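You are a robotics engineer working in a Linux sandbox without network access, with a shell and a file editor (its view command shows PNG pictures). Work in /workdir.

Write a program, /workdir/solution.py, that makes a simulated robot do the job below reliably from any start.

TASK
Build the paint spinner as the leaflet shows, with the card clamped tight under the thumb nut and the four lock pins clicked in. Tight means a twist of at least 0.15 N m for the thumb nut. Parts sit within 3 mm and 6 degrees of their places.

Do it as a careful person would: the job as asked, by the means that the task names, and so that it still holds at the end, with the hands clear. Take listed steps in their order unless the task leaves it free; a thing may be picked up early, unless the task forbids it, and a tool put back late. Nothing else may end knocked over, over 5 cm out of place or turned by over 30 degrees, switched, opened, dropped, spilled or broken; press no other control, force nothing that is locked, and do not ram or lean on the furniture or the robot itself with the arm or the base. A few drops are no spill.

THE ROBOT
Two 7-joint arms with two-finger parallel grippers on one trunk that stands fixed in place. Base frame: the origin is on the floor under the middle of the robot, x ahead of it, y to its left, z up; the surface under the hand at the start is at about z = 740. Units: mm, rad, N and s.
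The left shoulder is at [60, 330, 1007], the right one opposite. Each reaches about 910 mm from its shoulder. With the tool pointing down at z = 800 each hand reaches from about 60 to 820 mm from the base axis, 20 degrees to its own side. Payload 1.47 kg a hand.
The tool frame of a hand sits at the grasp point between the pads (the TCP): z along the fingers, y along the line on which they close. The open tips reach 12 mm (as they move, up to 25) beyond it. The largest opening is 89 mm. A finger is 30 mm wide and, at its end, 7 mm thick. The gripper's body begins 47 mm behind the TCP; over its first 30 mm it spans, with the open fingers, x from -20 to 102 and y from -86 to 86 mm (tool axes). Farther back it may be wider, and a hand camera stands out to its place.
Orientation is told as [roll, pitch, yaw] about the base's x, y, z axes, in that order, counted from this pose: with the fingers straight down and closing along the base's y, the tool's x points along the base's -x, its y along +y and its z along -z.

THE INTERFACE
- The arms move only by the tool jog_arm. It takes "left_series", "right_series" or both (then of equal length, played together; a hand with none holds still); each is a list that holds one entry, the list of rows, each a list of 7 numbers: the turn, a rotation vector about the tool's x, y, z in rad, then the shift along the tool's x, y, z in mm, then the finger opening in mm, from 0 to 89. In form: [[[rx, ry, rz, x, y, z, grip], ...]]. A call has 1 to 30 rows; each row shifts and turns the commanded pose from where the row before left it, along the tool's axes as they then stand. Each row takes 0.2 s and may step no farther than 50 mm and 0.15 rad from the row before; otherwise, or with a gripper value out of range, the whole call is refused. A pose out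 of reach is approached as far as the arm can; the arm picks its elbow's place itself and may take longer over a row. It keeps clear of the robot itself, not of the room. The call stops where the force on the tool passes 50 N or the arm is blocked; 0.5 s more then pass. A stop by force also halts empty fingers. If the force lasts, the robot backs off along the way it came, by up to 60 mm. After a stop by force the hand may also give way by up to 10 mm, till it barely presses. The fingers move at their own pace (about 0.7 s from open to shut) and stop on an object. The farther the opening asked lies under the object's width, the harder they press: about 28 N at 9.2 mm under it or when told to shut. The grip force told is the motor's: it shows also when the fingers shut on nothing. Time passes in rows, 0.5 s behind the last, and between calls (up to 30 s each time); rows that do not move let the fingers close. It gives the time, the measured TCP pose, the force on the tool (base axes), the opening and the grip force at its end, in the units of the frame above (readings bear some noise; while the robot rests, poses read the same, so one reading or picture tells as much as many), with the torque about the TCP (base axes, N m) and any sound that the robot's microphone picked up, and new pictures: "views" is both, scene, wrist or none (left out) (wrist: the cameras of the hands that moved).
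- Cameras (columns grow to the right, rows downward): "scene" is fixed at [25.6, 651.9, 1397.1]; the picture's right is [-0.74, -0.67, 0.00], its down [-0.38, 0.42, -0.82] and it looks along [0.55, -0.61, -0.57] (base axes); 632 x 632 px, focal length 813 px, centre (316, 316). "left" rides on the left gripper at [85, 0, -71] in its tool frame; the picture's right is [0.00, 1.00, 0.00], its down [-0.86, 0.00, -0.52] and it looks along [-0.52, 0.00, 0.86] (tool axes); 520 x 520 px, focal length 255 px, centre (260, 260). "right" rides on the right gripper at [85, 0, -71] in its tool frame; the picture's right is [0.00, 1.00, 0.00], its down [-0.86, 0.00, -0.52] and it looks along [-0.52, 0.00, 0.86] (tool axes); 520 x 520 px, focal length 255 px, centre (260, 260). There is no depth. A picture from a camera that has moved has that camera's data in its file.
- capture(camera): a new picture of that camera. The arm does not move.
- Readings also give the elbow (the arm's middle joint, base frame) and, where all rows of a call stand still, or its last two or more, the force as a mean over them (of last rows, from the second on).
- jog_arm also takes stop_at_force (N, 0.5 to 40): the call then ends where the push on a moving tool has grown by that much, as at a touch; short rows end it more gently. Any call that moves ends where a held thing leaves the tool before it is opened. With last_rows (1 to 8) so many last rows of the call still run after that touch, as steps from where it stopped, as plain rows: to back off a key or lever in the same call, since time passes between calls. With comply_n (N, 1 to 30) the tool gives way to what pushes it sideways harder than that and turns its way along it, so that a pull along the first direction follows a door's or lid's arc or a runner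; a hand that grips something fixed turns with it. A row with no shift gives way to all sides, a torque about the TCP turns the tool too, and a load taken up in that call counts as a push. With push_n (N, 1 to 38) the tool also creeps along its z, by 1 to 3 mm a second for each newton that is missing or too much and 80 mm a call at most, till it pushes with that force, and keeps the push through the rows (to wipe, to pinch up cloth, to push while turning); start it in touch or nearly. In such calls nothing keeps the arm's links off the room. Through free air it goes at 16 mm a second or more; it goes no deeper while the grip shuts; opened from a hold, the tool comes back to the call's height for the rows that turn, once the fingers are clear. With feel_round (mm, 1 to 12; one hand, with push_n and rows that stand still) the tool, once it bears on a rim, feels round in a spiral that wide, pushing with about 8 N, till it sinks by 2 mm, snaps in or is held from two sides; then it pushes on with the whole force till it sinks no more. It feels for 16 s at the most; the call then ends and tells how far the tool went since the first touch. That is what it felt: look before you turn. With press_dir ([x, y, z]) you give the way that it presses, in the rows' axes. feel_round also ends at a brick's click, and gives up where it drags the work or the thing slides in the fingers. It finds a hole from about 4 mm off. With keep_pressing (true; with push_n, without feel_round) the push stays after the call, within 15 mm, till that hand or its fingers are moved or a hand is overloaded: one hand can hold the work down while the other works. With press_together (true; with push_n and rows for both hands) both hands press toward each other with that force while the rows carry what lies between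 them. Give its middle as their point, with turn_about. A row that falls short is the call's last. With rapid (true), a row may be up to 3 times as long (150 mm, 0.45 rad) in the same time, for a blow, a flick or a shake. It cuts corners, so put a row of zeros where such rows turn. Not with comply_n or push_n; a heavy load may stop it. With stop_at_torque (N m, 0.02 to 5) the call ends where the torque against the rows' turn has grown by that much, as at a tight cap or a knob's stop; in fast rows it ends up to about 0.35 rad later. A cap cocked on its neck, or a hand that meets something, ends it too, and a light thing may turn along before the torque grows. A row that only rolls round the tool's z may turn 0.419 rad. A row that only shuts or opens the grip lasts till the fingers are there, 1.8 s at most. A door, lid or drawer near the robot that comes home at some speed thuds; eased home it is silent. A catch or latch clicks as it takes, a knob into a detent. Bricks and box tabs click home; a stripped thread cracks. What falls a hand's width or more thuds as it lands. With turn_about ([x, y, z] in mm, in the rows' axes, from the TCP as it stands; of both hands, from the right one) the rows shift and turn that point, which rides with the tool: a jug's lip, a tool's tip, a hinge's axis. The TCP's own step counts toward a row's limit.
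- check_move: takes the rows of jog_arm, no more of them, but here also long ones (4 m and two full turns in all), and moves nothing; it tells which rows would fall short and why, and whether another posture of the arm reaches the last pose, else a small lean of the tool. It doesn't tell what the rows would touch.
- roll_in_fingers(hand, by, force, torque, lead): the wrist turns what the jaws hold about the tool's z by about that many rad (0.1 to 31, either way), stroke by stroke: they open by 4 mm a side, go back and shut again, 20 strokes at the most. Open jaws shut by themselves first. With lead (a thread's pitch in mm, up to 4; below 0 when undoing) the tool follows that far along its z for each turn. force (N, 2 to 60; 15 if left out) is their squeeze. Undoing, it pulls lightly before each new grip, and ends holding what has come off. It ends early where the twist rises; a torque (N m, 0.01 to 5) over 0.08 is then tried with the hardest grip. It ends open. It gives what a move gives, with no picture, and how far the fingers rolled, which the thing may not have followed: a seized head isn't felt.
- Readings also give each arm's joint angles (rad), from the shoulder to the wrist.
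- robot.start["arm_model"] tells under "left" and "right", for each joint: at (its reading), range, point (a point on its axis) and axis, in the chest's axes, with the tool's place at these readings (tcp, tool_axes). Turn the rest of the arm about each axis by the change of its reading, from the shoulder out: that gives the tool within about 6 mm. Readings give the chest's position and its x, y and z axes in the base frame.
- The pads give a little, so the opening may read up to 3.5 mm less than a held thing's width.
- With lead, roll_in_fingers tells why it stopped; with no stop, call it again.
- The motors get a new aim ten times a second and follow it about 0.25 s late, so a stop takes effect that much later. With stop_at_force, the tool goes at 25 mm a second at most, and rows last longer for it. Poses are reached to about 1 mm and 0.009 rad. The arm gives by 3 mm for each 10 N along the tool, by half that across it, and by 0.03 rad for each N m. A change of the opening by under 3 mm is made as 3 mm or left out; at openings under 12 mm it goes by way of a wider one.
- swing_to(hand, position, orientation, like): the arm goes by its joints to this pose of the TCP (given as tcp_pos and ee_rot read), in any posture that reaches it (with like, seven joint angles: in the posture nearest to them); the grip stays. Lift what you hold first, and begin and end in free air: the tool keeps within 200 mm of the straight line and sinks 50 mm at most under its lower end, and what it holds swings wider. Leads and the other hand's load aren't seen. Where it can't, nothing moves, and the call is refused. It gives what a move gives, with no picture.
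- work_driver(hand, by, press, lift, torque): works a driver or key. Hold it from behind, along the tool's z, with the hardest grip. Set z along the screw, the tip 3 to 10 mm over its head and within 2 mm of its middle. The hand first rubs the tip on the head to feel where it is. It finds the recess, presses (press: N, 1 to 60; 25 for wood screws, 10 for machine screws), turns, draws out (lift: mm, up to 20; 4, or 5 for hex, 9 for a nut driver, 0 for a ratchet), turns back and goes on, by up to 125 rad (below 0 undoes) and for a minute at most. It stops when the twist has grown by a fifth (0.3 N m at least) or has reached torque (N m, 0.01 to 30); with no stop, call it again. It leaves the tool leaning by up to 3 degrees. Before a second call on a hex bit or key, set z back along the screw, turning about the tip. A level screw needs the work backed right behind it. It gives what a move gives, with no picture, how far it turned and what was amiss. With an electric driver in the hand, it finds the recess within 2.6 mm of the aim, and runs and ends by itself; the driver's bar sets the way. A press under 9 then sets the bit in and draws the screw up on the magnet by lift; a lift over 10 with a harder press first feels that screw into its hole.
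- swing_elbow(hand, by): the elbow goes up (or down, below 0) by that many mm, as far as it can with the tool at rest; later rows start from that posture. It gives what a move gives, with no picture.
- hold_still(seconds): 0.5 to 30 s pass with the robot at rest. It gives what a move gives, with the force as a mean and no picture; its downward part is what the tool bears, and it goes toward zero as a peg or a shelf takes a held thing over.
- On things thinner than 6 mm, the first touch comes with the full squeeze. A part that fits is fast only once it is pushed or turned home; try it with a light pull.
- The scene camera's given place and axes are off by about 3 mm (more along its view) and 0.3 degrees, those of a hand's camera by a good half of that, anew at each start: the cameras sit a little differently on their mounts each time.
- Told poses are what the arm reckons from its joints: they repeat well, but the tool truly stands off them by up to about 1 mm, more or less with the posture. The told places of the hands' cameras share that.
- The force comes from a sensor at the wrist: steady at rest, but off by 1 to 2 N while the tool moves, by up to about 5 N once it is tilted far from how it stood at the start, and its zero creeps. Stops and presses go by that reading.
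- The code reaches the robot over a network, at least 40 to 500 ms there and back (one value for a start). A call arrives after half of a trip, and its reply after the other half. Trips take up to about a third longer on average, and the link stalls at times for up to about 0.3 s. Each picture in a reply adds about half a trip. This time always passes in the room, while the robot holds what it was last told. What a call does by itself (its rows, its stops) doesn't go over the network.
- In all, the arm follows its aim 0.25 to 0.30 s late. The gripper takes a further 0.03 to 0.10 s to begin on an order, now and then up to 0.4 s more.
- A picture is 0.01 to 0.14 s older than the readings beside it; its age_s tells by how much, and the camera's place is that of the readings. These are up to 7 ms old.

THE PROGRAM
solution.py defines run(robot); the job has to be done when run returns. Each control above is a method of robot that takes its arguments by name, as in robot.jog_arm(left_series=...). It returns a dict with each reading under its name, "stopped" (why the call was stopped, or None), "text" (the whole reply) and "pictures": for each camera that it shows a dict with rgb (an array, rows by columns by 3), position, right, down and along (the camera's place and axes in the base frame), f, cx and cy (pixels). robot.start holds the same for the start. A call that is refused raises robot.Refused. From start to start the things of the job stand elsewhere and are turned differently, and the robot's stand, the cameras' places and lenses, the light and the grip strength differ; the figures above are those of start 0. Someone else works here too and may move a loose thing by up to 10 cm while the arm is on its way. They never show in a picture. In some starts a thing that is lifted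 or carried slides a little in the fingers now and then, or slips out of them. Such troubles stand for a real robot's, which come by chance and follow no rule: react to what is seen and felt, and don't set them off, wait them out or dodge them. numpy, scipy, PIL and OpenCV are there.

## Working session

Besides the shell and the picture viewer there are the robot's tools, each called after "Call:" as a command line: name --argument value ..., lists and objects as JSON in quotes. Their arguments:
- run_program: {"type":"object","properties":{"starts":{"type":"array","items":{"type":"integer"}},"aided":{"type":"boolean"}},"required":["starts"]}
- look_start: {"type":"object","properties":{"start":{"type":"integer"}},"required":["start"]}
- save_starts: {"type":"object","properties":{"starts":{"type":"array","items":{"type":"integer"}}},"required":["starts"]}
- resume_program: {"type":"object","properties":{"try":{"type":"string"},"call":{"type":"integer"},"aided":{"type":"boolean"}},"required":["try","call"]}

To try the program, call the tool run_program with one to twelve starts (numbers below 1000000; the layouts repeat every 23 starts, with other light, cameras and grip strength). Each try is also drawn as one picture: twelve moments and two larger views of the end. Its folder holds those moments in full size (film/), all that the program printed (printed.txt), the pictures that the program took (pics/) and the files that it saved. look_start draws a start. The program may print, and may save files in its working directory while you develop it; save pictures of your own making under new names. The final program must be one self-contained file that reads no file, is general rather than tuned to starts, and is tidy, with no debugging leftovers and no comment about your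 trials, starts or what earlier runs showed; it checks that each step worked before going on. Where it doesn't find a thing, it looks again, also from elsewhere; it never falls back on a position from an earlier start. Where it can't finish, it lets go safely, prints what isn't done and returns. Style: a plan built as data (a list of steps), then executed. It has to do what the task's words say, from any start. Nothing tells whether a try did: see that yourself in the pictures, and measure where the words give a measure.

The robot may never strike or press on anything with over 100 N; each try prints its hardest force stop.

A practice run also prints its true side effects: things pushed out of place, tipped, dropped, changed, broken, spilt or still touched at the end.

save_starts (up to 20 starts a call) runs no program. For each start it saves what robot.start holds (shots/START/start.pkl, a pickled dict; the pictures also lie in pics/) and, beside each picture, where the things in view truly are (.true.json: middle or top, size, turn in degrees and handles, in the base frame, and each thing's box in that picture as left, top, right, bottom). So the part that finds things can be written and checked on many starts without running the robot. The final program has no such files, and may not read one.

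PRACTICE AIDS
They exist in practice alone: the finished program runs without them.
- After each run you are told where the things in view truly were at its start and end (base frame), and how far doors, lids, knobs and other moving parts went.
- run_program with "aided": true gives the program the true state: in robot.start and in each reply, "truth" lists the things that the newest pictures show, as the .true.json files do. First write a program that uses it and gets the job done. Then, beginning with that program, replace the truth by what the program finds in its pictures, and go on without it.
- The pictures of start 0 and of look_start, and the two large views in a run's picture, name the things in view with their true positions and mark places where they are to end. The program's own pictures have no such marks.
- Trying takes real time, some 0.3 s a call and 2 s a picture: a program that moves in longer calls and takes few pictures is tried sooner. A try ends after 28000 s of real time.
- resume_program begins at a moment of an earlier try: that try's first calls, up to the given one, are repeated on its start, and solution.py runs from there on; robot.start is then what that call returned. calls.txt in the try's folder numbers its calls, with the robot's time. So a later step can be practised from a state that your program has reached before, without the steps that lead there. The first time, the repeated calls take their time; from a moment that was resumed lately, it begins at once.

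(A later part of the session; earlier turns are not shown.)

View /workdir/tmp/a.png

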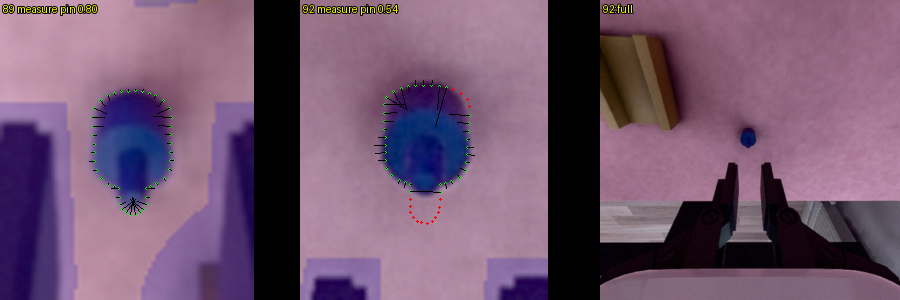

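```bash
cd /workdir; ls dev runs | head -100; wc -l dev/p*.py; cat dev/p1_motion.py dev/p2_hand.py
```

```text
dev:
_e.py
ba.py
ds.py
e1.py
e10.py
e11.py
e12.py
e13.py
e14.py
e2.py
e3.py
e4.py
e5.py
e6.py
e7.py
e8.py
e9.py
ed.py
harness.py
lib0.py
mk.py
mk.sh
model0.py
mont.py
off.py
ov.py
p1_motion.py
p2_hand.py
p3_shapes.py
p4_vision.py
p5_bench.py
p6_handling.py
p7_build.py
showlog.py
t_ba1.py
t_ba2.py
t_boss.py
t_cal.py
t_cam.py
t_cam2.py
t_col.py
t_dist.py
t_el2.py
t_elbow.py
t_fing.py
t_fing2.py
t_kin.py
t_pin.py
t_ref.py
t_slide.py
t_snap.py
t_sur.py
t_v.py
tt.sh
vt.py
x1.py
x2.py
x3.py
x4.py
x5.py
x6.py
x7.py
x_rig.py

runs:
003_start2
004_start0
005_start0
006_start0
007_start0
008_start0
009_start0
010_start0
011_start0
012_start0
013_start0
014_start0
015_start0
016_start0
016_start1
016_start10
016_start11
016_start2
016_start3
016_start4
016_start5
016_start6
016_start7
016_start8
016_start9
017_start2
017_start3
017_start5
017_start7
018_start0
019_start0
019_start13
019_start3
019_start8
  168 dev/p1_motion.py
  259 dev/p2_hand.py
  166 dev/p3_shapes.py
  294 dev/p4_vision.py
  156 dev/p5_bench.py
  374 dev/p6_handling.py
  540 dev/p7_build.py
 1957 total
import contextlib
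import copy
import functools
import itertools
import math
from collections import namedtuple

import cv2
import numpy as np
from scipy.spatial.transform import Rotation

rad = math.radians
UP = np.array([0.0, 0.0, 1.0])
FINGERS_DOWN = np.diag([-1.0, 1.0, -1.0])
QUARTER = math.pi / 2
SIDES = ("left", "right")
WIDE_OPEN = 89.0
TABLE = 740.0


class Trouble(Exception):
    """A step did not work."""


class Refusal(Trouble):
    """The robot did not take a call."""


# ---------------------------------------------------------------- geometry

def vec(*values):
    return np.array(values, float)


def length(v):
    return float(np.linalg.norm(v))


def unit(v):
    return np.asarray(v, float) / max(length(v), 1e-9)


def heading(angle):
    return vec(math.cos(angle), math.sin(angle), 0.0)


def level_part(v):
    return vec(v[0], v[1], 0.0)


def azimuth_of(v):
    return math.atan2(v[1], v[0])


def wrap(angle, period=2 * math.pi):
    return (angle + period / 2) % period - period / 2


def turn(rotvec):
    return cv2.Rodrigues(np.asarray(rotvec, float))[0]


def rotvec_of(matrix):
    return Rotation.from_matrix(matrix).as_rotvec()


def angle_between(rot, other):
    return length(rotvec_of(rot.T @ other))


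def spin(angle):
    return turn(UP * angle)


def turn_between(a, b):
    """The smallest turn that takes direction a to direction b."""
    axis = np.cross(unit(a), unit(b))
    return turn(unit(axis) * math.atan2(length(axis), float(unit(a) @ unit(b))))


def poses_between(start, stop, pace, long_way=False):
    """Even steps from one pose to another, the turn split into a lean and a roll."""
    (p0, rot0), (p1, rot1) = start, stop
    lean = rotvec_of(turn_between(rot0[:, 2], rot1[:, 2]))
    roll = rotvec_of((turn(lean) @ rot0).T @ rot1)[2]
    roll -= long_way * math.copysign(2 * math.pi, roll)
    count = max(1, math.ceil(max(length(p1 - p0) / pace, math.hypot(length(lean), roll) / 0.13)))
    return [(p0 + (p1 - p0) * t, turn(lean * t) @ rot0 @ spin(roll * t))
            for t in np.arange(1, count + 1) / count]


def tool_axes(camera_side, lean=0.0, lean_to=None):
    """Fingers down with the camera toward camera_side, then leant to point toward lean_to."""
    toward = heading(camera_side if lean_to is None else lean_to)
    return turn(np.cross(toward, UP) * lean) @ spin(camera_side + math.pi) @ FINGERS_DOWN


def flat_axes(toward, dip, camera_sign):
    """Fingers pointing toward a heading, dipped, one above the other; the camera to one side."""
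    return tool_axes(toward + camera_sign * QUARTER, QUARTER - dip, toward)


def tip_reach(opening):
    """How far the fingertips stand beyond the TCP."""
    return math.sqrt(55.0 ** 2 - (opening / 2 - 9.5) ** 2) - 30.0


class Chain:
    """The kinematics of one arm."""

    def __init__(self, model, chest, chest_axes):
        axes = np.array(chest_axes, float)
        self.zero = np.array(model["at"], float)
        self.low, self.high = np.array(model["range"], float).T
        self.points = np.array(model["point"], float) @ axes + chest
        self.axes = np.array([unit(a) for a in model["axis"]]) @ axes
        self.tcp = np.array(model["tcp"], float) @ axes + chest
        u, _, vt = np.linalg.svd((np.array(model["tool_axes"], float) @ axes).T)
        self.tool = u @ vt
        self.shoulder = self.points[0]
        self.span = length(self.points[3] - self.shoulder) + length(self.points[4] - self.points[3])
        self.wrist = (self.points[4] - self.tcp) @ self.tool

    def stretch(self, p, rot):
        """How nearly straight the arm is at a pose: 1 is the end of its reach."""
        x, y, z = (self.shoulder - p) @ rot
        return math.hypot(math.hypot(x, y) - length(self.wrist[:2]), z - self.wrist[2]) / self.span

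    def forward(self, q):
        rot, shift = np.eye(3), np.zeros(3)
        points, axes = np.empty((7, 3)), np.empty((7, 3))
        for i in range(7):
            points[i], axes[i] = rot @ self.points[i] + shift, rot @ self.axes[i]
            rot = turn(axes[i] * (q[i] - self.zero[i])) @ rot
            shift = points[i] - rot @ self.points[i]
        return rot @ self.tcp + shift, rot @ self.tool, points, axes

    def solve(self, q, p, rot, rounds=12, tidy=0.0):
        """Joint angles near q for a pose, and by how many mm they miss it."""
        q = np.array(q, float)
        for _ in range(rounds):
            at, axes_now, points, axes = self.forward(q)
            error = np.r_[(p - at) / 300, cv2.Rodrigues(rot @ axes_now.T)[0].ravel()]
            if length(error) < 1e-3 and not tidy:
                break
            jac = np.vstack([np.cross(axes, at - points).T / 300, axes.T])
            inverse = jac.T @ np.linalg.inv(jac @ jac.T + 1e-3 * np.eye(6))
            step = inverse @ error
            if tidy:
                wish = np.zeros(7)
                wish[2] = -tidy * q[2]
                step += wish - inverse @ (jac @ wish)
            q = q + step * min(1.0, 0.5 / max(np.abs(step).max(), 1e-9))
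            q[:6] = np.clip(q[:6], self.low[:6], self.high[:6])
        return q, 300 * length(error)

    def posture(self, p, rot):
        """The elbow-up joint angles for a pose, and by how many mm they miss it."""
        side = np.sign(self.axes[0][2])
        wrist = p - 200 * rot[:, 2] - self.shoulder
        q = vec(side * azimuth_of(wrist), 0.5, 0.0, 1.6, 0.0, 1.0, 0.0)
        at, start = self.forward(q)[:2]
        lean = turn_between(start[:, 2], rot[:, 2])
        roll = rotvec_of((lean @ start).T @ rot)[2]
        q[6] += roll * np.sign(self.axes[6] @ self.tool[:, 2])
        q, miss = self.solve(q, p, rot, rounds=25, tidy=0.3)
        q[6] = wrap(q[6])
        return q, miss


# ---------------------------------------------------------------- the robot

class Rig:
    """The robot with its newest readings."""

    def __init__(self, robot):
        self.robot, self.reading = robot, dict(robot.start)
        self.hands = [Hand(self, side) for side in SIDES]
        self.snaps = 0

    def call(self, name, **arguments):
        try:
            reply = getattr(self.robot, name)(**arguments)
        except self.robot.Refused as refusal:
            raise Refusal(f"{name} was refused: {refusal}") from refusal
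        self.reading.update(reply)
        self.snaps += "snap" in reply["text"]
        if reply.get("stopped"):
            for hand in self.hands:
                hand.take_over()
        return reply

    def move_together(self, stops):
        """Takes both hands a short way to their stops at once; gives the reply."""
        series = {}
        for hand, (p, rot) in stops.items():
            count = 4
            poses = [(hand.aim + (p - hand.aim) * min(1, row / count), rot) for row in range(1, count + 3)]
            series[hand.side + "_series"] = [hand.rows_for(poses)]
        for hand, stop in stops.items():
            hand.aim, hand.aim_rot = stop
        return self.call("jog_arm", **series)


class Hand:
    """One arm with its gripper and camera; load is what it holds, in the tool frame."""

    def __init__(self, rig, side):
        self.rig, self.side = rig, side
        self.outward = 1.0 if side == "left" else -1.0
        start = rig.reading
        self.chain = Chain(start["arm_model"][side], np.array(start["chest position"]),
                           start["chest axes"])
        self.mount = (np.array(start["pictures"][side]["position"]) - self.p) @ self.rot
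        self.grip, self.load, self.load_width = WIDE_OPEN, None, 0.0
        self.take_over()

    def read(self, name):
        return np.array(self.rig.reading[f"{self.side}_{name}"], float)

    @property
    def other(self):
        return self.rig.hands[1 - SIDES.index(self.side)]

    @property
    def p(self):
        return self.read("tcp_pos")

    @property
    def rot(self):
        return Rotation.from_euler("xyz", self.read("ee_rot")).as_matrix() @ FINGERS_DOWN

    @property
    def joints(self):
        return self.read("joint angles")

    @property
    def opening(self):
        return float(self.read("grip_width"))

    @property
    def twisted(self):
        """Whether the arm has drifted far from its elbow-up posture."""
        return abs(self.joints[2]) > 1.1 or abs(self.joints[4]) > 1.5

    def is_at(self, p, rot, within=4.0):
        return length(self.p - p) < within and angle_between(self.rot, rot) < within / 100

    def take_over(self):
        """Goes on from the measured pose instead of the commanded one."""
        self.aim, self.aim_rot = self.p, self.rot

    def hold(self, thing):
        self.load = thing.at((thing.p - self.p) @ self.rot, self.rot.T @ thing.rot)

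    def held(self):
        return self.load.at(self.p + self.rot @ self.load.p, self.rot @ self.load.rot)

    def pose_for(self, goal):
        """The pose that puts the load where the goal is."""
        rot = goal.rot @ self.load.rot.T
        return goal.p - rot @ self.load.p, rot

    def route(self, stops, pace=35.0):
        """Poses for rows through the stops, rolling the way round that the last joint allows."""
        poses, start, q = [], (self.aim, self.aim_rot), self.joints
        for stop in stops:
            best = None
            for long_way in (False, True):
                leg = poses_between(start, stop, pace, long_way)
                end, over = q, 0.0
                for pose in leg[::-3][::-1]:
                    end = self.chain.solve(end, *pose, rounds=5)[0]
                    over = max(over, abs(end[6]) - self.chain.high[6])
                if best is None or over < best[0]:
                    best = over, leg, end
                if over < 0.02 or angle_between(start[1], stop[1]) < 0.2:
                    break
            poses += best[1]
            start, q = stop, best[2]
        return poses

    def easy_rows(self, poses):
        """How many of the poses the arm will run through with its elbow up and near the trunk."""
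        q = self.joints
        for count, pose in enumerate(poses):
            q = self.chain.solve(q, *pose, rounds=5)[0]
            elbow, wrist = self.chain.forward(q)[2][3:5]
            if self.outward * elbow[1] > 455 or elbow[2] < TABLE + 340 or wrist[2] < TABLE + 110:
                return count
        return len(poses)

    def follow(self, poses):
        """Runs through poses in free air, raising the elbow wherever it strays."""
        while poses:
            count = max(3, self.easy_rows(poses))
            stopped = self.play(poses[:count])
            if stopped:
                raise Trouble(f"the {self.side} hand was stopped: {stopped}")
            poses = poses[count:]
            if poses:
                self.rig.call("swing_elbow", hand=self.side, by=300)

    def rows_for(self, poses):
        rows, p0, rot0 = [], self.aim, self.aim_rot
        for p1, rot1 in poses:
            rows.append([float(v) for v in (*rotvec_of(rot0.T @ rot1), *((p1 - p0) @ rot0), self.grip)])
            p0, rot0 = p1, rot1
        return rows

    def jog(self, rows, **options):
        return self.rig.call("jog_arm", **{self.side + "_series": [rows]}, **options)

    def play(self, poses, **options):
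        """Runs through the poses; tells why it stopped, if it did."""
        while poses:
            part, poses = poses[:30], poses[30:]
            stopped = self.jog(self.rows_for(part), **options)["stopped"]
            if stopped:
                return stopped
            self.aim, self.aim_rot = part[-1]
            if not self.is_at(*part[-1], within=9) or {"push_n", "comply_n"} & {*options}:
                self.take_over()
                if poses:
                    poses = poses_between((self.aim, self.aim_rot), poses[0], 35.0) + poses[1:]
        return None

    def move(self, p, rot=None, pace=35.0, **options):
        stop = (np.array(p, float), self.aim_rot if rot is None else rot)
        return self.play(self.route([stop], pace), **options)

    def shift(self, step, pace=20.0, **options):
        return self.move(self.aim + step, pace=pace, **options)

    def roll(self, angle, sink=0.0, step=0.4, **options):
        """Turns about the tool's axis and moves along it."""
        count = max(1, math.ceil(abs(angle) / step))
        return self.play([(self.aim + self.aim_rot[:, 2] * sink * t, self.aim_rot @ spin(angle * t))
                          for t in np.arange(1, count + 1) / count], **options)

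    def settle(self, p, rot, within=0.6):
        """Brings the measured pose onto the wanted one, making up for the arm's lasting error."""
        for _ in range(4):
            miss, twist = p - self.p, rotvec_of(rot @ self.rot.T)
            if length(miss[:2]) < within and abs(miss[2]) < 2 * within and length(twist) < 0.007:
                return
            share = 1.0 if length(miss) > 2 else 0.6
            if self.move(self.aim + share * miss, turn(twist) @ self.aim_rot, pace=12.0):
                break
        if not self.is_at(p, rot):
            raise Trouble(f"the {self.side} hand can't reach its pose")

    def press(self, force):
        """Pushes straight down and keeps pushing."""
        self.play([(self.aim, self.aim_rot)] * 10, push_n=force, keep_pressing=True,
                  press_dir=(-UP @ self.aim_rot).tolist())

    def swing(self, p, rot):
        """Goes to a pose by the joints, into the elbow-up posture."""
        angles = Rotation.from_matrix(rot @ FINGERS_DOWN).as_euler("xyz")
        self.rig.call("swing_to", hand=self.side, position=p.tolist(), orientation=angles.tolist(),
                      like=self.chain.posture(p, rot)[0].tolist())
        self.take_over()

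        self.grip = float(opening)
        self.jog([[0.0] * 6 + [self.grip]])
        return self.opening

    def rest(self, seconds=0.5):
        """Waits; gives the mean force on the tool."""
        self.rig.call("hold_still", seconds=seconds)
        return self.read("force")

    def picture(self):
        self.rest()
        picture = self.rig.call("capture", camera=self.side)["pictures"][self.side]
        return picture, np.array([picture[name] for name in ("right", "down", "along")], float)

    def look(self):
        picture, axes = self.picture()
        view = View(picture, self.p + self.rot @ self.mount, axes)
        view.hidden[435:] = True
        return view.behind([gripper_at(self.p, self.rot, self.opening, own=True)], grow=3)

    def align_camera(self, poses):
        """Finds where the camera truly sits from where it sees the open fingertips."""
        views = []
        for pose in poses:
            self.move(*pose)
            picture, axes = self.picture()
            views.append(View(picture, self.mount, axes @ self.rot))
            views[-1].hidden[372:] = True
        tips = Thing("fingertips", np.zeros(3), shape=Shape("dark", fingertips(self.opening)))
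        tips = fit(views, tips, (2, 2, 2, 0, 0, 0), (12, 6, 3, 2))
        if tips.quality < 0.3:
            raise Trouble(f"the {self.side} camera doesn't show its fingertips")
        self.mount = self.mount - tips.p


class Push:
    """A hand that is to bear straight down on the spot right under it.

    Under load the arm gives way upward and away from its shoulder; the aims make up for both.
    """

    def __init__(self, hand):
        self.hand, self.zero = hand, hand.rest()
        self.spot, self.rot = hand.p, hand.rot

    @property
    def force(self):
        return self.hand.read("force") - self.zero

    def feel_round(self, radius):
        """Slides round the spot in a widening and narrowing spiral."""
        hand = self.hand
        hand.play([(hand.aim + radius * math.sin(math.pi * t) * heading(6 * math.pi * t), hand.aim_rot)
                   for t in np.linspace(0, 1, 30)])

    def aim_for(self, wanted):
        """The next aim on the way to a push of that many newtons."""
        hand, force = self.hand, self.force
        more = np.clip(wanted - force[2], -8, 4)
        drift = level_part(hand.p - self.spot - 0.3 * force)
        give = 0.55 * UP + 0.2 * unit(level_part(hand.p - hand.chain.shoulder)) * (force[2] > 1.5)
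        return hand.aim - 0.7 * drift - more * give, turn(0.7 * rotvec_of(self.rot @ hand.rot.T)) @ hand.aim_rot
```

```bash
cd /workdir; cat dev/p3_shapes.py dev/p4_vision.py
```

```text
# ---------------------------------------------------------------- shapes

def circle(radius, count=36, x=0.0):
    angles = 2 * math.pi * np.arange(count) / count
    radius = radius * 3 / (2 + math.cos(math.pi / count) ** 2)
    return np.c_[x + radius * np.cos(angles), radius * np.sin(angles)]


def oblong(x0, x1, y0, y1):
    return np.array([[x1, y1], [x0, y1], [x0, y0], [x1, y0]], float)


def prism(outline, z0, z1):
    """The corners of a convex solid."""
    return np.vstack([np.c_[outline, np.full(len(outline), z)] for z in (z0, z1)])


def box(x0, x1, y0, y1, z0, z1):
    return prism(oblong(x0, x1, y0, y1), z0, z1)


def ring(outer, inner, z0, z1):
    """A plate with a hole, as convex solids."""
    return [prism(np.array([outer[i - 1], outer[i], inner[i], inner[i - 1]]), z0, z1)
            for i in range(len(outer))]


def square(half, count):
    points = circle(1.0, count)
    return half * points / np.abs(points).max(axis=1, keepdims=True)


def lugs(z0, z1):
    half = np.array([[90.9, 0], [90.9, 4.9], [85.4, 11], [81, 11], [64, 11], [64, 4.9]], float)
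    outer = np.vstack([half, [[64, 0]], half[:0:-1] * (1, -1)])
    lug = ring(outer, circle(3.25, 12, HOLE_RADIUS), z0, z1)
    return [solid @ spin(rad(angle)).T for angle in (45, 135, 225, 315) for solid in lug]


def fingertips(opening):
    """The ends of both fingers in the tool frame, as the hand's camera sees them."""
    end, gap = tip_reach(opening) - 1.1, opening / 2 + 0.2

    def plate(half, top, corner, y0, y1):
        edge = [(half, end - 26), (half, top - corner), (half - 0.3 * corner, top - 0.3 * corner),
                (half - corner, top)]
        return np.array([(s * x, y, z) for x, z in edge for s in (1, -1) for y in (y0, y1)])

    finger = [plate(15.2, end, 2.5, gap + 1.8, gap + 7.1), plate(14.7, end - 0.9, 2.9, gap, gap + 1.8),
              box(-8, 8.6, gap + 3, gap + 13, end - 26, end - 9.7)]
    return [solid * (1, s, 1) for solid in finger for s in (1, -1)]


def gripper_boxes(opening):
    """The gripper with its camera and wrist in the tool frame, as x, y and z ranges."""
    end, gap = tip_reach(opening), opening / 2
    finger = [(-15, 15, gap, gap + 7, end - 42, end),
              (-8, 8, gap, gap + 13, end - 42, end - 7),
              (-18, 18, gap, gap + 22, end - 54, end - 36),
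              (-18, 18, 8, gap + 36, -50, end - 52),
              (-20, 20, 8, 52 + 0.4 * opening, -80, end - 60)]
    boxes = finger + [(x0, x1, -y1, -y0, z0, z1) for x0, x1, y0, y1, z0, z1 in finger]
    return np.array(boxes + [(-30, 30, -50, 50, -85, -47), (-38, 38, -54, 54, -150, -70),
                             (-58, 0, -17, 17, -125, -82), (30, 80, -10, 10, -140, -85),
                             (72, 112, -17, 17, -102, -64), (-48, 48, -48, 48, -260, -140)], float)


@functools.lru_cache(maxsize=None)
def gripper_points(opening):
    """Points all over the gripper's surface, in the tool frame."""
    faces = []
    for ranges in gripper_boxes(opening):
        ticks = [np.linspace(a, b, math.ceil((b - a) / 6) + 1) for a, b in ranges.reshape(3, 2)]
        grid = np.stack(np.meshgrid(*ticks), axis=-1)
        outside = np.ones(grid.shape[:3], bool)
        outside[1:-1, 1:-1, 1:-1] = False
        faces.append(grid[outside])
    return np.vstack(faces)


class Shape:
    """Convex solids of one colour; period is the turn after which they look the same.

    more are further solids that take up room but don't show in that colour; rough is how far
    the true outline strays from the solids'.
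    """

    def __init__(self, colour, solids, period=None, more=(), rough=0.0):
        self.colour, self.period, self.rough = colour, period, rough
        self.corners = np.vstack(solids)
        cuts = np.cumsum([0] + [len(solid) for solid in solids])
        self.solids = [slice(a, b) for a, b in zip(cuts, cuts[1:])]
        self.top = self.corners[:, 2].max()
        self.middle = (self.corners[:, 2].min() + self.top) / 2
        self.radius = np.hypot(*self.corners[:, :2].T).max()
        self.whole = Shape(colour, [*solids, *more]) if more else self


HOLE_RADIUS = 80.9
PIN_HEAD, PIN_SHANK = 11.3, 10.0
LYING = turn(vec(0, QUARTER, 0)).T
SPINDLE = prism(circle(4, 12), 34, 56)
SHAPES = {
    "leaflet": Shape("pale", [np.vstack([box(-96, -94, -210, 210, 0, 1),
                                         box(38, 40, -210, 210, 264, 265)])], 2 * math.pi,
                     [box(-97 + 9.6 * i, 97, -210, 210, 0, 19 * (i + 1)) for i in range(14)]),
    "tub": Shape("teal", ring(circle(66.05, 48), circle(63, 48), 0, 30) + lugs(24, 30) +
                 ring(circle(65, 24), square(19, 24), 0, 4.5), QUARTER),
    "collar": Shape("yellow", ring(circle(66.2, 48), circle(62.8, 48), 5.5, 38.7) + lugs(5.5, 9.3) +
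                    ring(circle(63, 48), circle(59.6, 48), 0, 7), QUARTER),
    "card": Shape("white", ring(circle(51.5), circle(6.3), 0, 1.2)),
    "base": Shape("pale", [np.vstack([prism(circle(59.6), 13, 13.2), prism(circle(50.3), 14, 22)]),
                           prism(circle(18, 12), 22, 34)],
                  more=[prism(circle(60), 0, 13), box(-18, 18, -18, 18, 22, 34), SPINDLE]),
    "platter": Shape("black", [prism(circle(49.6), 14.6, 16.6)],
                     more=[prism(circle(10, 12), 0, 15), prism(circle(6, 12), 16, 34)]),
    "pin holder": Shape("wood", [box(-72.3, 72.3, -19.5, 19.5, 0, 16)], math.pi),
    "platter rest": Shape("wood", [prism(circle(34.6), 0, 8.2), prism(circle(3, 8), 8, 18)]),
    "card rest": Shape("wood", [prism(circle(39), 0, 18)]),
    "nut": Shape("red", [prism(circle(15.4, 24), 0.5, 14.5)], rough=0.8),
    "pin": Shape("blue", [prism(circle(6.55, 16), -PIN_HEAD, 0) @ LYING,
                          np.vstack([prism(circle(2.45, 12), 0, 8.6),
                                     prism(circle(1.8, 12), 8.6, PIN_SHANK)]) @ LYING], 2 * math.pi),
    "bearing": Shape("pale", ring(circle(11.7, 24), circle(4.3, 24), 9.5, 10),
                     more=[prism(circle(12, 24), 0, 10)]),
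    "boss": Shape("grey", [np.vstack([box(-18, 18, -18, 18, 32, 32), box(-16, 16, -16, 16, 34, 34)])],
                  QUARTER),
}


class Thing:
    """A shape at a pose; p is the middle of its foot, or of a pin's shoulder."""

    def __init__(self, kind, p, rot=None, shape=None):
        self.kind, self.shape = kind, shape or SHAPES[kind]
        self.p = np.array(p, float)
        self.rot = np.eye(3) if rot is None else rot
        self.quality = 0.0

    @property
    def yaw(self):
        return azimuth_of(self.rot[:, 0])

    @property
    def tilt(self):
        return math.acos(min(1.0, self.rot[2, 2]))

    def at(self, p, rot=None):
        return Thing(self.kind, p, self.rot if rot is None else rot, self.shape)

    def whole(self):
        return Thing(self.kind, self.p, self.rot, self.shape.whole)

    def corners(self):
        return self.shape.corners @ self.rot.T + self.p

    def distance(self, p):
        return length((self.p - p)[:2])


def gripper_at(p, rot, opening, own=False):
    """A gripper as a thing that hides others; its own camera sees only the fingers."""
    boxes = gripper_boxes(opening)[:10 if own else None]
    return Thing("gripper", p, rot, Shape("dark", [box(*ranges) for ranges in boxes]))


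# ---------------------------------------------------------------- seeing

def colour_masks(rgb):
    """Sorts the pixels by their colour relative to the table top's."""
    smooth = cv2.GaussianBlur(rgb, (0, 0), 0.7) + 8
    r, g, b = smooth[:430:2, ::2].reshape(-1, 3).T
    pink = (r > 1.24 * g) & (r < 1.9 * g) & (b > 1.02 * g) & (b < r) & (r > 80)
    table = (np.median(np.c_[r, g, b][pink], axis=0) if pink.sum() > 300
             else vec(187, 133, 156))
    red, light, blue = np.moveaxis(np.log(smooth / table), 2, 0)
    red, blue = red - light, blue - light
    neutral = (red > -0.7) & (red < -0.18) & (blue > -0.25) & (blue < 0.25)
    return {
        "table": (np.abs(red - 0.04) < 0.2) & (np.abs(blue) < 0.16) & (light > -1.2),
        "teal": (red < -0.75) & (blue < 0.25) & (blue > -0.45),
        "yellow": (blue < -0.72) & (red > -0.5) & (red < 0.35),
        "wood": (blue < -0.22) & (blue > -1.1) & (red > -0.32) & (red < 0.4),
        "blue": (blue > 0.3) & (blue - red > 0.65),
        "red": (red > 0.42) & (red - blue > 0.42),
        "grey": neutral,
        "pale": neutral & (light > -0.75),
        "white": neutral & (light > -0.3),
        "black": (red < -0.1) & (red > -0.7) & (np.abs(blue - 0.1) < 0.33) & (light < -0.6),
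        "dark": light < -0.9,
    }


class View:
    """One picture with its camera's place; hidden marks what grippers cover."""

    def __init__(self, picture, eye, axes):
        self.rgb = np.asarray(picture["rgb"], np.float32)
        self.f, self.centre = picture["f"], vec(picture["cx"], picture["cy"]) - 0.5
        self.eye, self.axes = eye, axes
        self.masks = colour_masks(self.rgb)
        self.hidden = np.zeros(self.rgb.shape[:2], bool)

    def pixels(self, points):
        local = (points - self.eye) @ self.axes.T
        return self.centre + self.f * local[..., :2] / np.maximum(local[..., 2:], 8.0)

    def depth(self, points):
        return (points - self.eye) @ self.axes[2]

    def on_level(self, pixels, z):
        """Where the rays through the pixels meet a level plane."""
        rays = ((pixels - self.centre) / self.f) @ self.axes[:2] + self.axes[2]
        return self.eye + rays * (z - self.eye[2]) / np.minimum(rays[..., 2:], -0.02)

    def draw(self, things, grow=0, scale=1):
        mask = np.zeros(np.multiply(self.hidden.shape, scale), np.uint8)
        for thing in things:
            corners = thing.corners()
            ahead = self.depth(corners) > 8
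            pixels = np.round(16 * ((self.pixels(corners) + 0.5) * scale - 0.5)).astype(np.int32)
            for solid in thing.shape.solids:
                if ahead[solid].sum() > 2:
                    cv2.fillConvexPoly(mask, cv2.convexHull(pixels[solid][ahead[solid]]), 1, shift=4)
        if grow:
            mask = cv2.dilate(mask, np.ones((2 * grow + 1,) * 2, np.uint8))
        return mask > 0

    def behind(self, things, grow=2):
        """The same view with these things counted as hiding what lies behind them."""
        view = copy.copy(self)
        view.hidden = self.hidden | self.draw([thing.whole() for thing in things], grow)
        return view

    @staticmethod
    def sample(image, pixels, outside=0.0):
        grid = pixels.astype(np.float32)
        return cv2.remap(image.astype(np.float32, copy=False), grid[..., 0], grid[..., 1],
                         cv2.INTER_LINEAR, borderValue=outside)

    def outline(self, thing):
        """Points on the thing's visible silhouette, with its outward normals in the picture."""
        corners = thing.corners()
        pixels = self.pixels(corners).astype(np.float32)
        starts, ends = [], []
        for solid in thing.shape.solids:
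            hull = solid.start + cv2.convexHull(pixels[solid], returnPoints=False).ravel()
            starts += [*hull]
            ends += [*hull[1:], hull[0]]
        sides = pixels[ends] - pixels[starts]
        sizes = np.linalg.norm(sides, axis=1) + 1e-6
        counts = np.clip(np.round(sizes / 2.5), sizes > 0.7, 60).astype(int)
        side = np.repeat(np.arange(len(sizes)), counts)
        share = (np.arange(len(side)) - (np.cumsum(counts) - counts)[side] + 0.5) / counts[side]
        points = corners[starts][side] + share[:, None] * (corners[ends] - corners[starts])[side]
        normals = (sides[:, ::-1] * (1, -1) / sizes[:, None])[side]
        if not len(points):
            return points, normals
        at = self.pixels(points)
        covered = self.sample(self.draw([thing], scale=3), 3 * (at + 0.8 * normals)[None] + 1, 1.0)
        keep = (covered[0] < 0.3) & (self.sample(self.hidden, at[None], 1.0)[0] < 0.3)
        return points[keep], normals[keep]

    def edges(self, points, normals, colour, reach):
        """How many pixels along each normal the colour really ends; NaN where it doesn't."""
        steps = np.arange(-reach - 3, reach + 4)
        at = self.pixels(points)
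        line = at[:, None] + steps[None, :, None] * normals[:, None]
        inside = self.sample(self.masks[colour], line)
        blocked = self.sample(self.hidden, line, 1.0) > 0.3
        count = len(steps) - 5
        drop = sum(inside[:, i:i + count] - inside[:, 5 - i:5 - i + count] for i in range(3)) / 3
        drop[blocked[:, :count] | blocked[:, 5:]] = 0
        offsets = steps[:count] + 2.5
        best = np.argmax(np.where(drop > 0.55, drop - 0.4 * np.abs(offsets) / reach, -1), axis=1)
        found = drop[np.arange(len(at)), best] > 0.55
        shift = offsets[best]
        fine = np.arange(-2.5, 2.6, 0.5)
        for _ in range(2):
            line = at[:, None] + (shift[:, None] + fine)[..., None] * normals[:, None]
            shades = self.sample(self.rgb, line)
            inner, outer = shades[:, :2].mean(axis=1), shades[:, -2:].mean(axis=1)
            contrast = inner - outer
            share = (((shades[:, 1:-1] - outer[:, None]) * contrast[:, None]).sum(axis=2) /
                     ((contrast ** 2).sum(axis=1)[:, None] + 30))
            shift = shift + np.clip(4.5 * (np.clip(share, -0.1, 1.1).mean(axis=1) - 0.5), -1, 1)
        return np.where(found, shift, np.nan)


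ON_LEVEL = (30, 30, 0, 0, 0, 0.5)


def fit(views, guess, freedom=ON_LEVEL, reaches=(6, 4, 2, 2), frame=np.eye(3)):
    """Moves a thing till its silhouette lies on its colour's edges in the views.

    freedom tells how far it may be off: along the frame's axes in mm and about them in rad.
    """
    thing, moved = guess.at(guess.p), np.zeros(6)
    ways = np.kron(np.eye(2), frame) * freedom
    if not guess.shape.period:
        ways[3:] -= np.outer(guess.rot[:, 2], guess.rot[:, 2] @ ways[3:])
    slack = guess.shape.rough * views[0].f / length(guess.p - views[0].eye)
    for reach in reaches:
        rows, misses, expected = [], [], 0
        for view in views:
            points, normals = view.outline(thing)
            if not len(points):
                continue
            expected += len(points)
            miss = view.edges(points, normals, thing.shape.colour, reach + round(slack))
            slope = np.stack([((view.pixels(points + 0.1 * axis) - view.pixels(points)) *
                               normals).sum(axis=1) / 0.1 for axis in np.eye(3)], axis=1)
            rows.append(np.c_[slope, np.cross(points - thing.p, slope)][~np.isnan(miss)])
            misses.append(miss[~np.isnan(miss)])
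        if sum(map(len, misses)) < 6:
            return guess.at(guess.p)
        near = np.maximum(1.0, 0.7 * np.linalg.norm(np.vstack(rows)[:, :3], axis=1)) + slack / 2
        rows, misses = np.vstack(rows) @ ways, np.concatenate(misses)
        step = np.zeros(6)
        for width in np.geomspace(reach / 2, reach / 6, 4) + slack:
            weight = 1 / (1 + ((misses - rows @ step) / width) ** 2)
            step = np.linalg.solve(rows.T @ (rows * weight[:, None]) + 2 * np.eye(6),
                                   rows.T @ (misses * weight) - 2 * moved)
        moved += step
        thing = thing.at(thing.p + ways[:3] @ step, turn(ways[3:] @ step) @ thing.rot)
        thing.quality = float((np.abs(misses - rows @ step) < near).sum()) / max(expected, 16)
    return thing


def slide_onto(view, guess, reach):
    """The level shift and the yaw at which the silhouette covers most of its colour."""
    own, table = view.masks[guess.shape.colour], view.masks["table"]
    votes = np.where(view.hidden, -0.1, 1.25 * own - 0.75 * table - 0.25).astype(np.float32)
    votes = np.pad(votes, 2 * reach, constant_values=-0.1)
    wide = copy.copy(view)
    wide.centre, wide.hidden = view.centre + reach, np.pad(view.hidden, reach)
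    period = guess.shape.period
    best, most = guess, -np.inf
    for yaw in np.arange(0, period, rad(20 if guess.shape.radius < 20 else 10)) if period else [0]:
        thing = guess.at(guess.p, spin(wrap(yaw, period or 1.0)) @ guess.rot)
        mask = wide.draw([thing]).astype(np.uint8)
        x, y, w, h = cv2.boundingRect(mask)
        if w == 0:
            continue
        scores = cv2.matchTemplate(votes[y:y + h + 2 * reach, x:x + w + 2 * reach],
                                   mask[y:y + h, x:x + w].astype(np.float32), cv2.TM_CCORR)
        _, score, _, where = cv2.minMaxLoc(scores)
        if score > most:
            middle = thing.p + UP * thing.shape.middle
            there = view.on_level(view.pixels(middle) + where - reach, middle[2])
            best, most = thing.at(thing.p + there - middle), score
    return best


def shown(view, thing):
    """Which part of the thing's silhouette has its colour; none if the table shows through it."""
    mask = cv2.erode(view.draw([thing]).astype(np.uint8), np.ones((2, 2), np.uint8)) > 0
    seen = mask & ~view.hidden
    if (seen & view.masks["table"]).sum() >= 0.3 * seen.sum():
        return 0.0
    pixels = view.pixels(thing.corners())
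    framed = np.mean(((pixels > 0) & (pixels < len(mask))).all(axis=1))
    return framed * (seen & view.masks[thing.shape.colour]).sum() / mask.sum()


def is_gone(view, thing):
    """Whether the table shows where a thing should be."""
    pixels = view.pixels(thing.corners())
    if (view.sample(view.hidden, pixels[None], 1.0) < 0.5).mean() < 0.6:
        return False
    around = view.draw([thing], grow=3) & ~view.hidden
    seen = view.draw([thing]) & around
    return (view.masks["table"][seen].sum() > 0.7 * seen.sum() > 10 and
            view.masks[thing.shape.colour][around].sum() < 0.2 * seen.sum())


def search(view, kind, level, where, others=()):
    """The things of a kind that stand at that level, best first; where(points) says where to look."""
    shape = SHAPES[kind]
    middle = level + shape.middle
    free = view.masks[shape.colour] & ~view.behind(others, grow=1).hidden
    free = cv2.morphologyEx(free.astype(np.uint8), cv2.MORPH_OPEN, np.ones((3, 3), np.uint8))
    found = []
    for _ in range(10):
        count, labels, stats, centres = cv2.connectedComponentsWithStats(free)
        places = view.on_level(centres, middle)
        sizes = stats[:, cv2.CC_STAT_AREA] * where(places)
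        blob = 1 + int(np.argmax(np.r_[sizes[1:], 0.5]))
        if blob == count:
            break
        guess = Thing(kind, vec(*places[blob, :2], level))
        drawn = view.draw([guess]).sum()
        if 0.08 * drawn < sizes[blob] < 8 * drawn:
            reach = int(4 + 0.8 * shape.radius * view.f / view.depth(guess.p))
            if shape.radius > 20:
                guess = slide_onto(view, guess, reach)
            thing = fit([view], slide_onto(view, guess, min(reach, 20)), reaches=(4, 3, 2, 2))
            part = shown(view, thing)
            if thing.quality > 0.4 and part > 0.3 and where(thing.p):
                thing.quality *= part
                found.append(thing)
                before = free.sum()
                free[view.draw([thing], grow=2)] = 0
                if free.sum() < before - 0.2 * sizes[blob]:
                    continue
        free[labels == blob] = 0
    return sorted(found, key=lambda thing: -thing.quality)


def boss_yaw(view, base):
    """Which way the base's square boss is turned, from the edges on and round its top."""
    ticks = np.arange(-27.0, 27.1, 0.5)
    xs, ys = np.meshgrid(ticks, ticks)
    pixels = view.pixels(np.dstack([xs, ys, np.full_like(xs, 34.0)]) + base.p)
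    spindle = Thing("spindle", base.p, shape=Shape("pale", [SPINDLE]))
    clear = view.sample(view.behind([spindle], grow=4).hidden, pixels, 1.0) == 0
    grey = cv2.GaussianBlur(view.sample(view.rgb.mean(axis=2), pixels), (0, 0), 1.5)
    along_y, along_x = np.gradient(grey)
    slopes = (along_x + 1j * along_y)[clear & (np.hypot(xs, ys) < 27) & (np.hypot(xs, ys) > 13)]
    return float(np.angle((slopes ** 4 / (np.abs(slopes) ** 2 + 1e-6)).sum())) / 4


def table_extent(views):
    """The least and the greatest x and y of the table top, as far as the views show it."""
    xs, ys = np.arange(150.0, 1150, 5), np.arange(-900.0, 900, 5)
    grid = np.dstack([*np.meshgrid(xs, ys), np.full((len(ys), len(xs)), TABLE)])
    seen, pink = np.zeros((2, *grid.shape[:2]))
    for view in views:
        pixels = view.pixels(grid)
        clear = (view.sample(view.hidden, pixels, 1.0) < 0.1) & (view.depth(grid) > 50)
        seen += clear
        pink += clear * view.sample(view.masks["table"], pixels)
    top = cv2.morphologyEx((pink > 0.6 * seen).astype(np.uint8), cv2.MORPH_OPEN, np.ones((5, 5)))
    along, across = xs[top.sum(axis=0) > 70], ys[top.sum(axis=1) > 40]
    if not len(along) or not len(across):
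        raise Trouble("the table is not to be seen")
    return vec(along[0], across[0]), vec(along[-1], across[-1])


def find_leaflet(views, where):
    """The leaflet, from the front edge of the largest pale patch on the table."""
    best = None
    for view in views:
        rows, columns = np.indices(view.hidden.shape)
        places = view.on_level(np.dstack([columns, rows]), TABLE)
        pale = (view.masks["pale"] & ~view.hidden & where(places)).astype(np.uint8)
        pale = cv2.morphologyEx(pale, cv2.MORPH_CLOSE, np.ones((3, 3), np.uint8))
        count, labels = cv2.connectedComponents(cv2.erode(pale, np.ones((5, 5), np.uint8)))
        for patch in (places[labels == label] for label in range(1, count)):
            front = patch[patch[:, 0] < patch[:, 0].min() + 45]
            if np.ptp(front[:, 1]) < 150:
                continue
            for y in (front[:, 1].min() + 210, front[:, 1].max() - 210):
                thing = fit(views, Thing("leaflet", vec(front[:, 0].min() + 100, y, TABLE)),
                            (60, 60, 0, 0, 0, 0.1), (24, 16, 8, 4, 3))
                if best is None or thing.quality > best.quality:
                    best = thing
    return best if best and best.quality > 0.15 else None
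```

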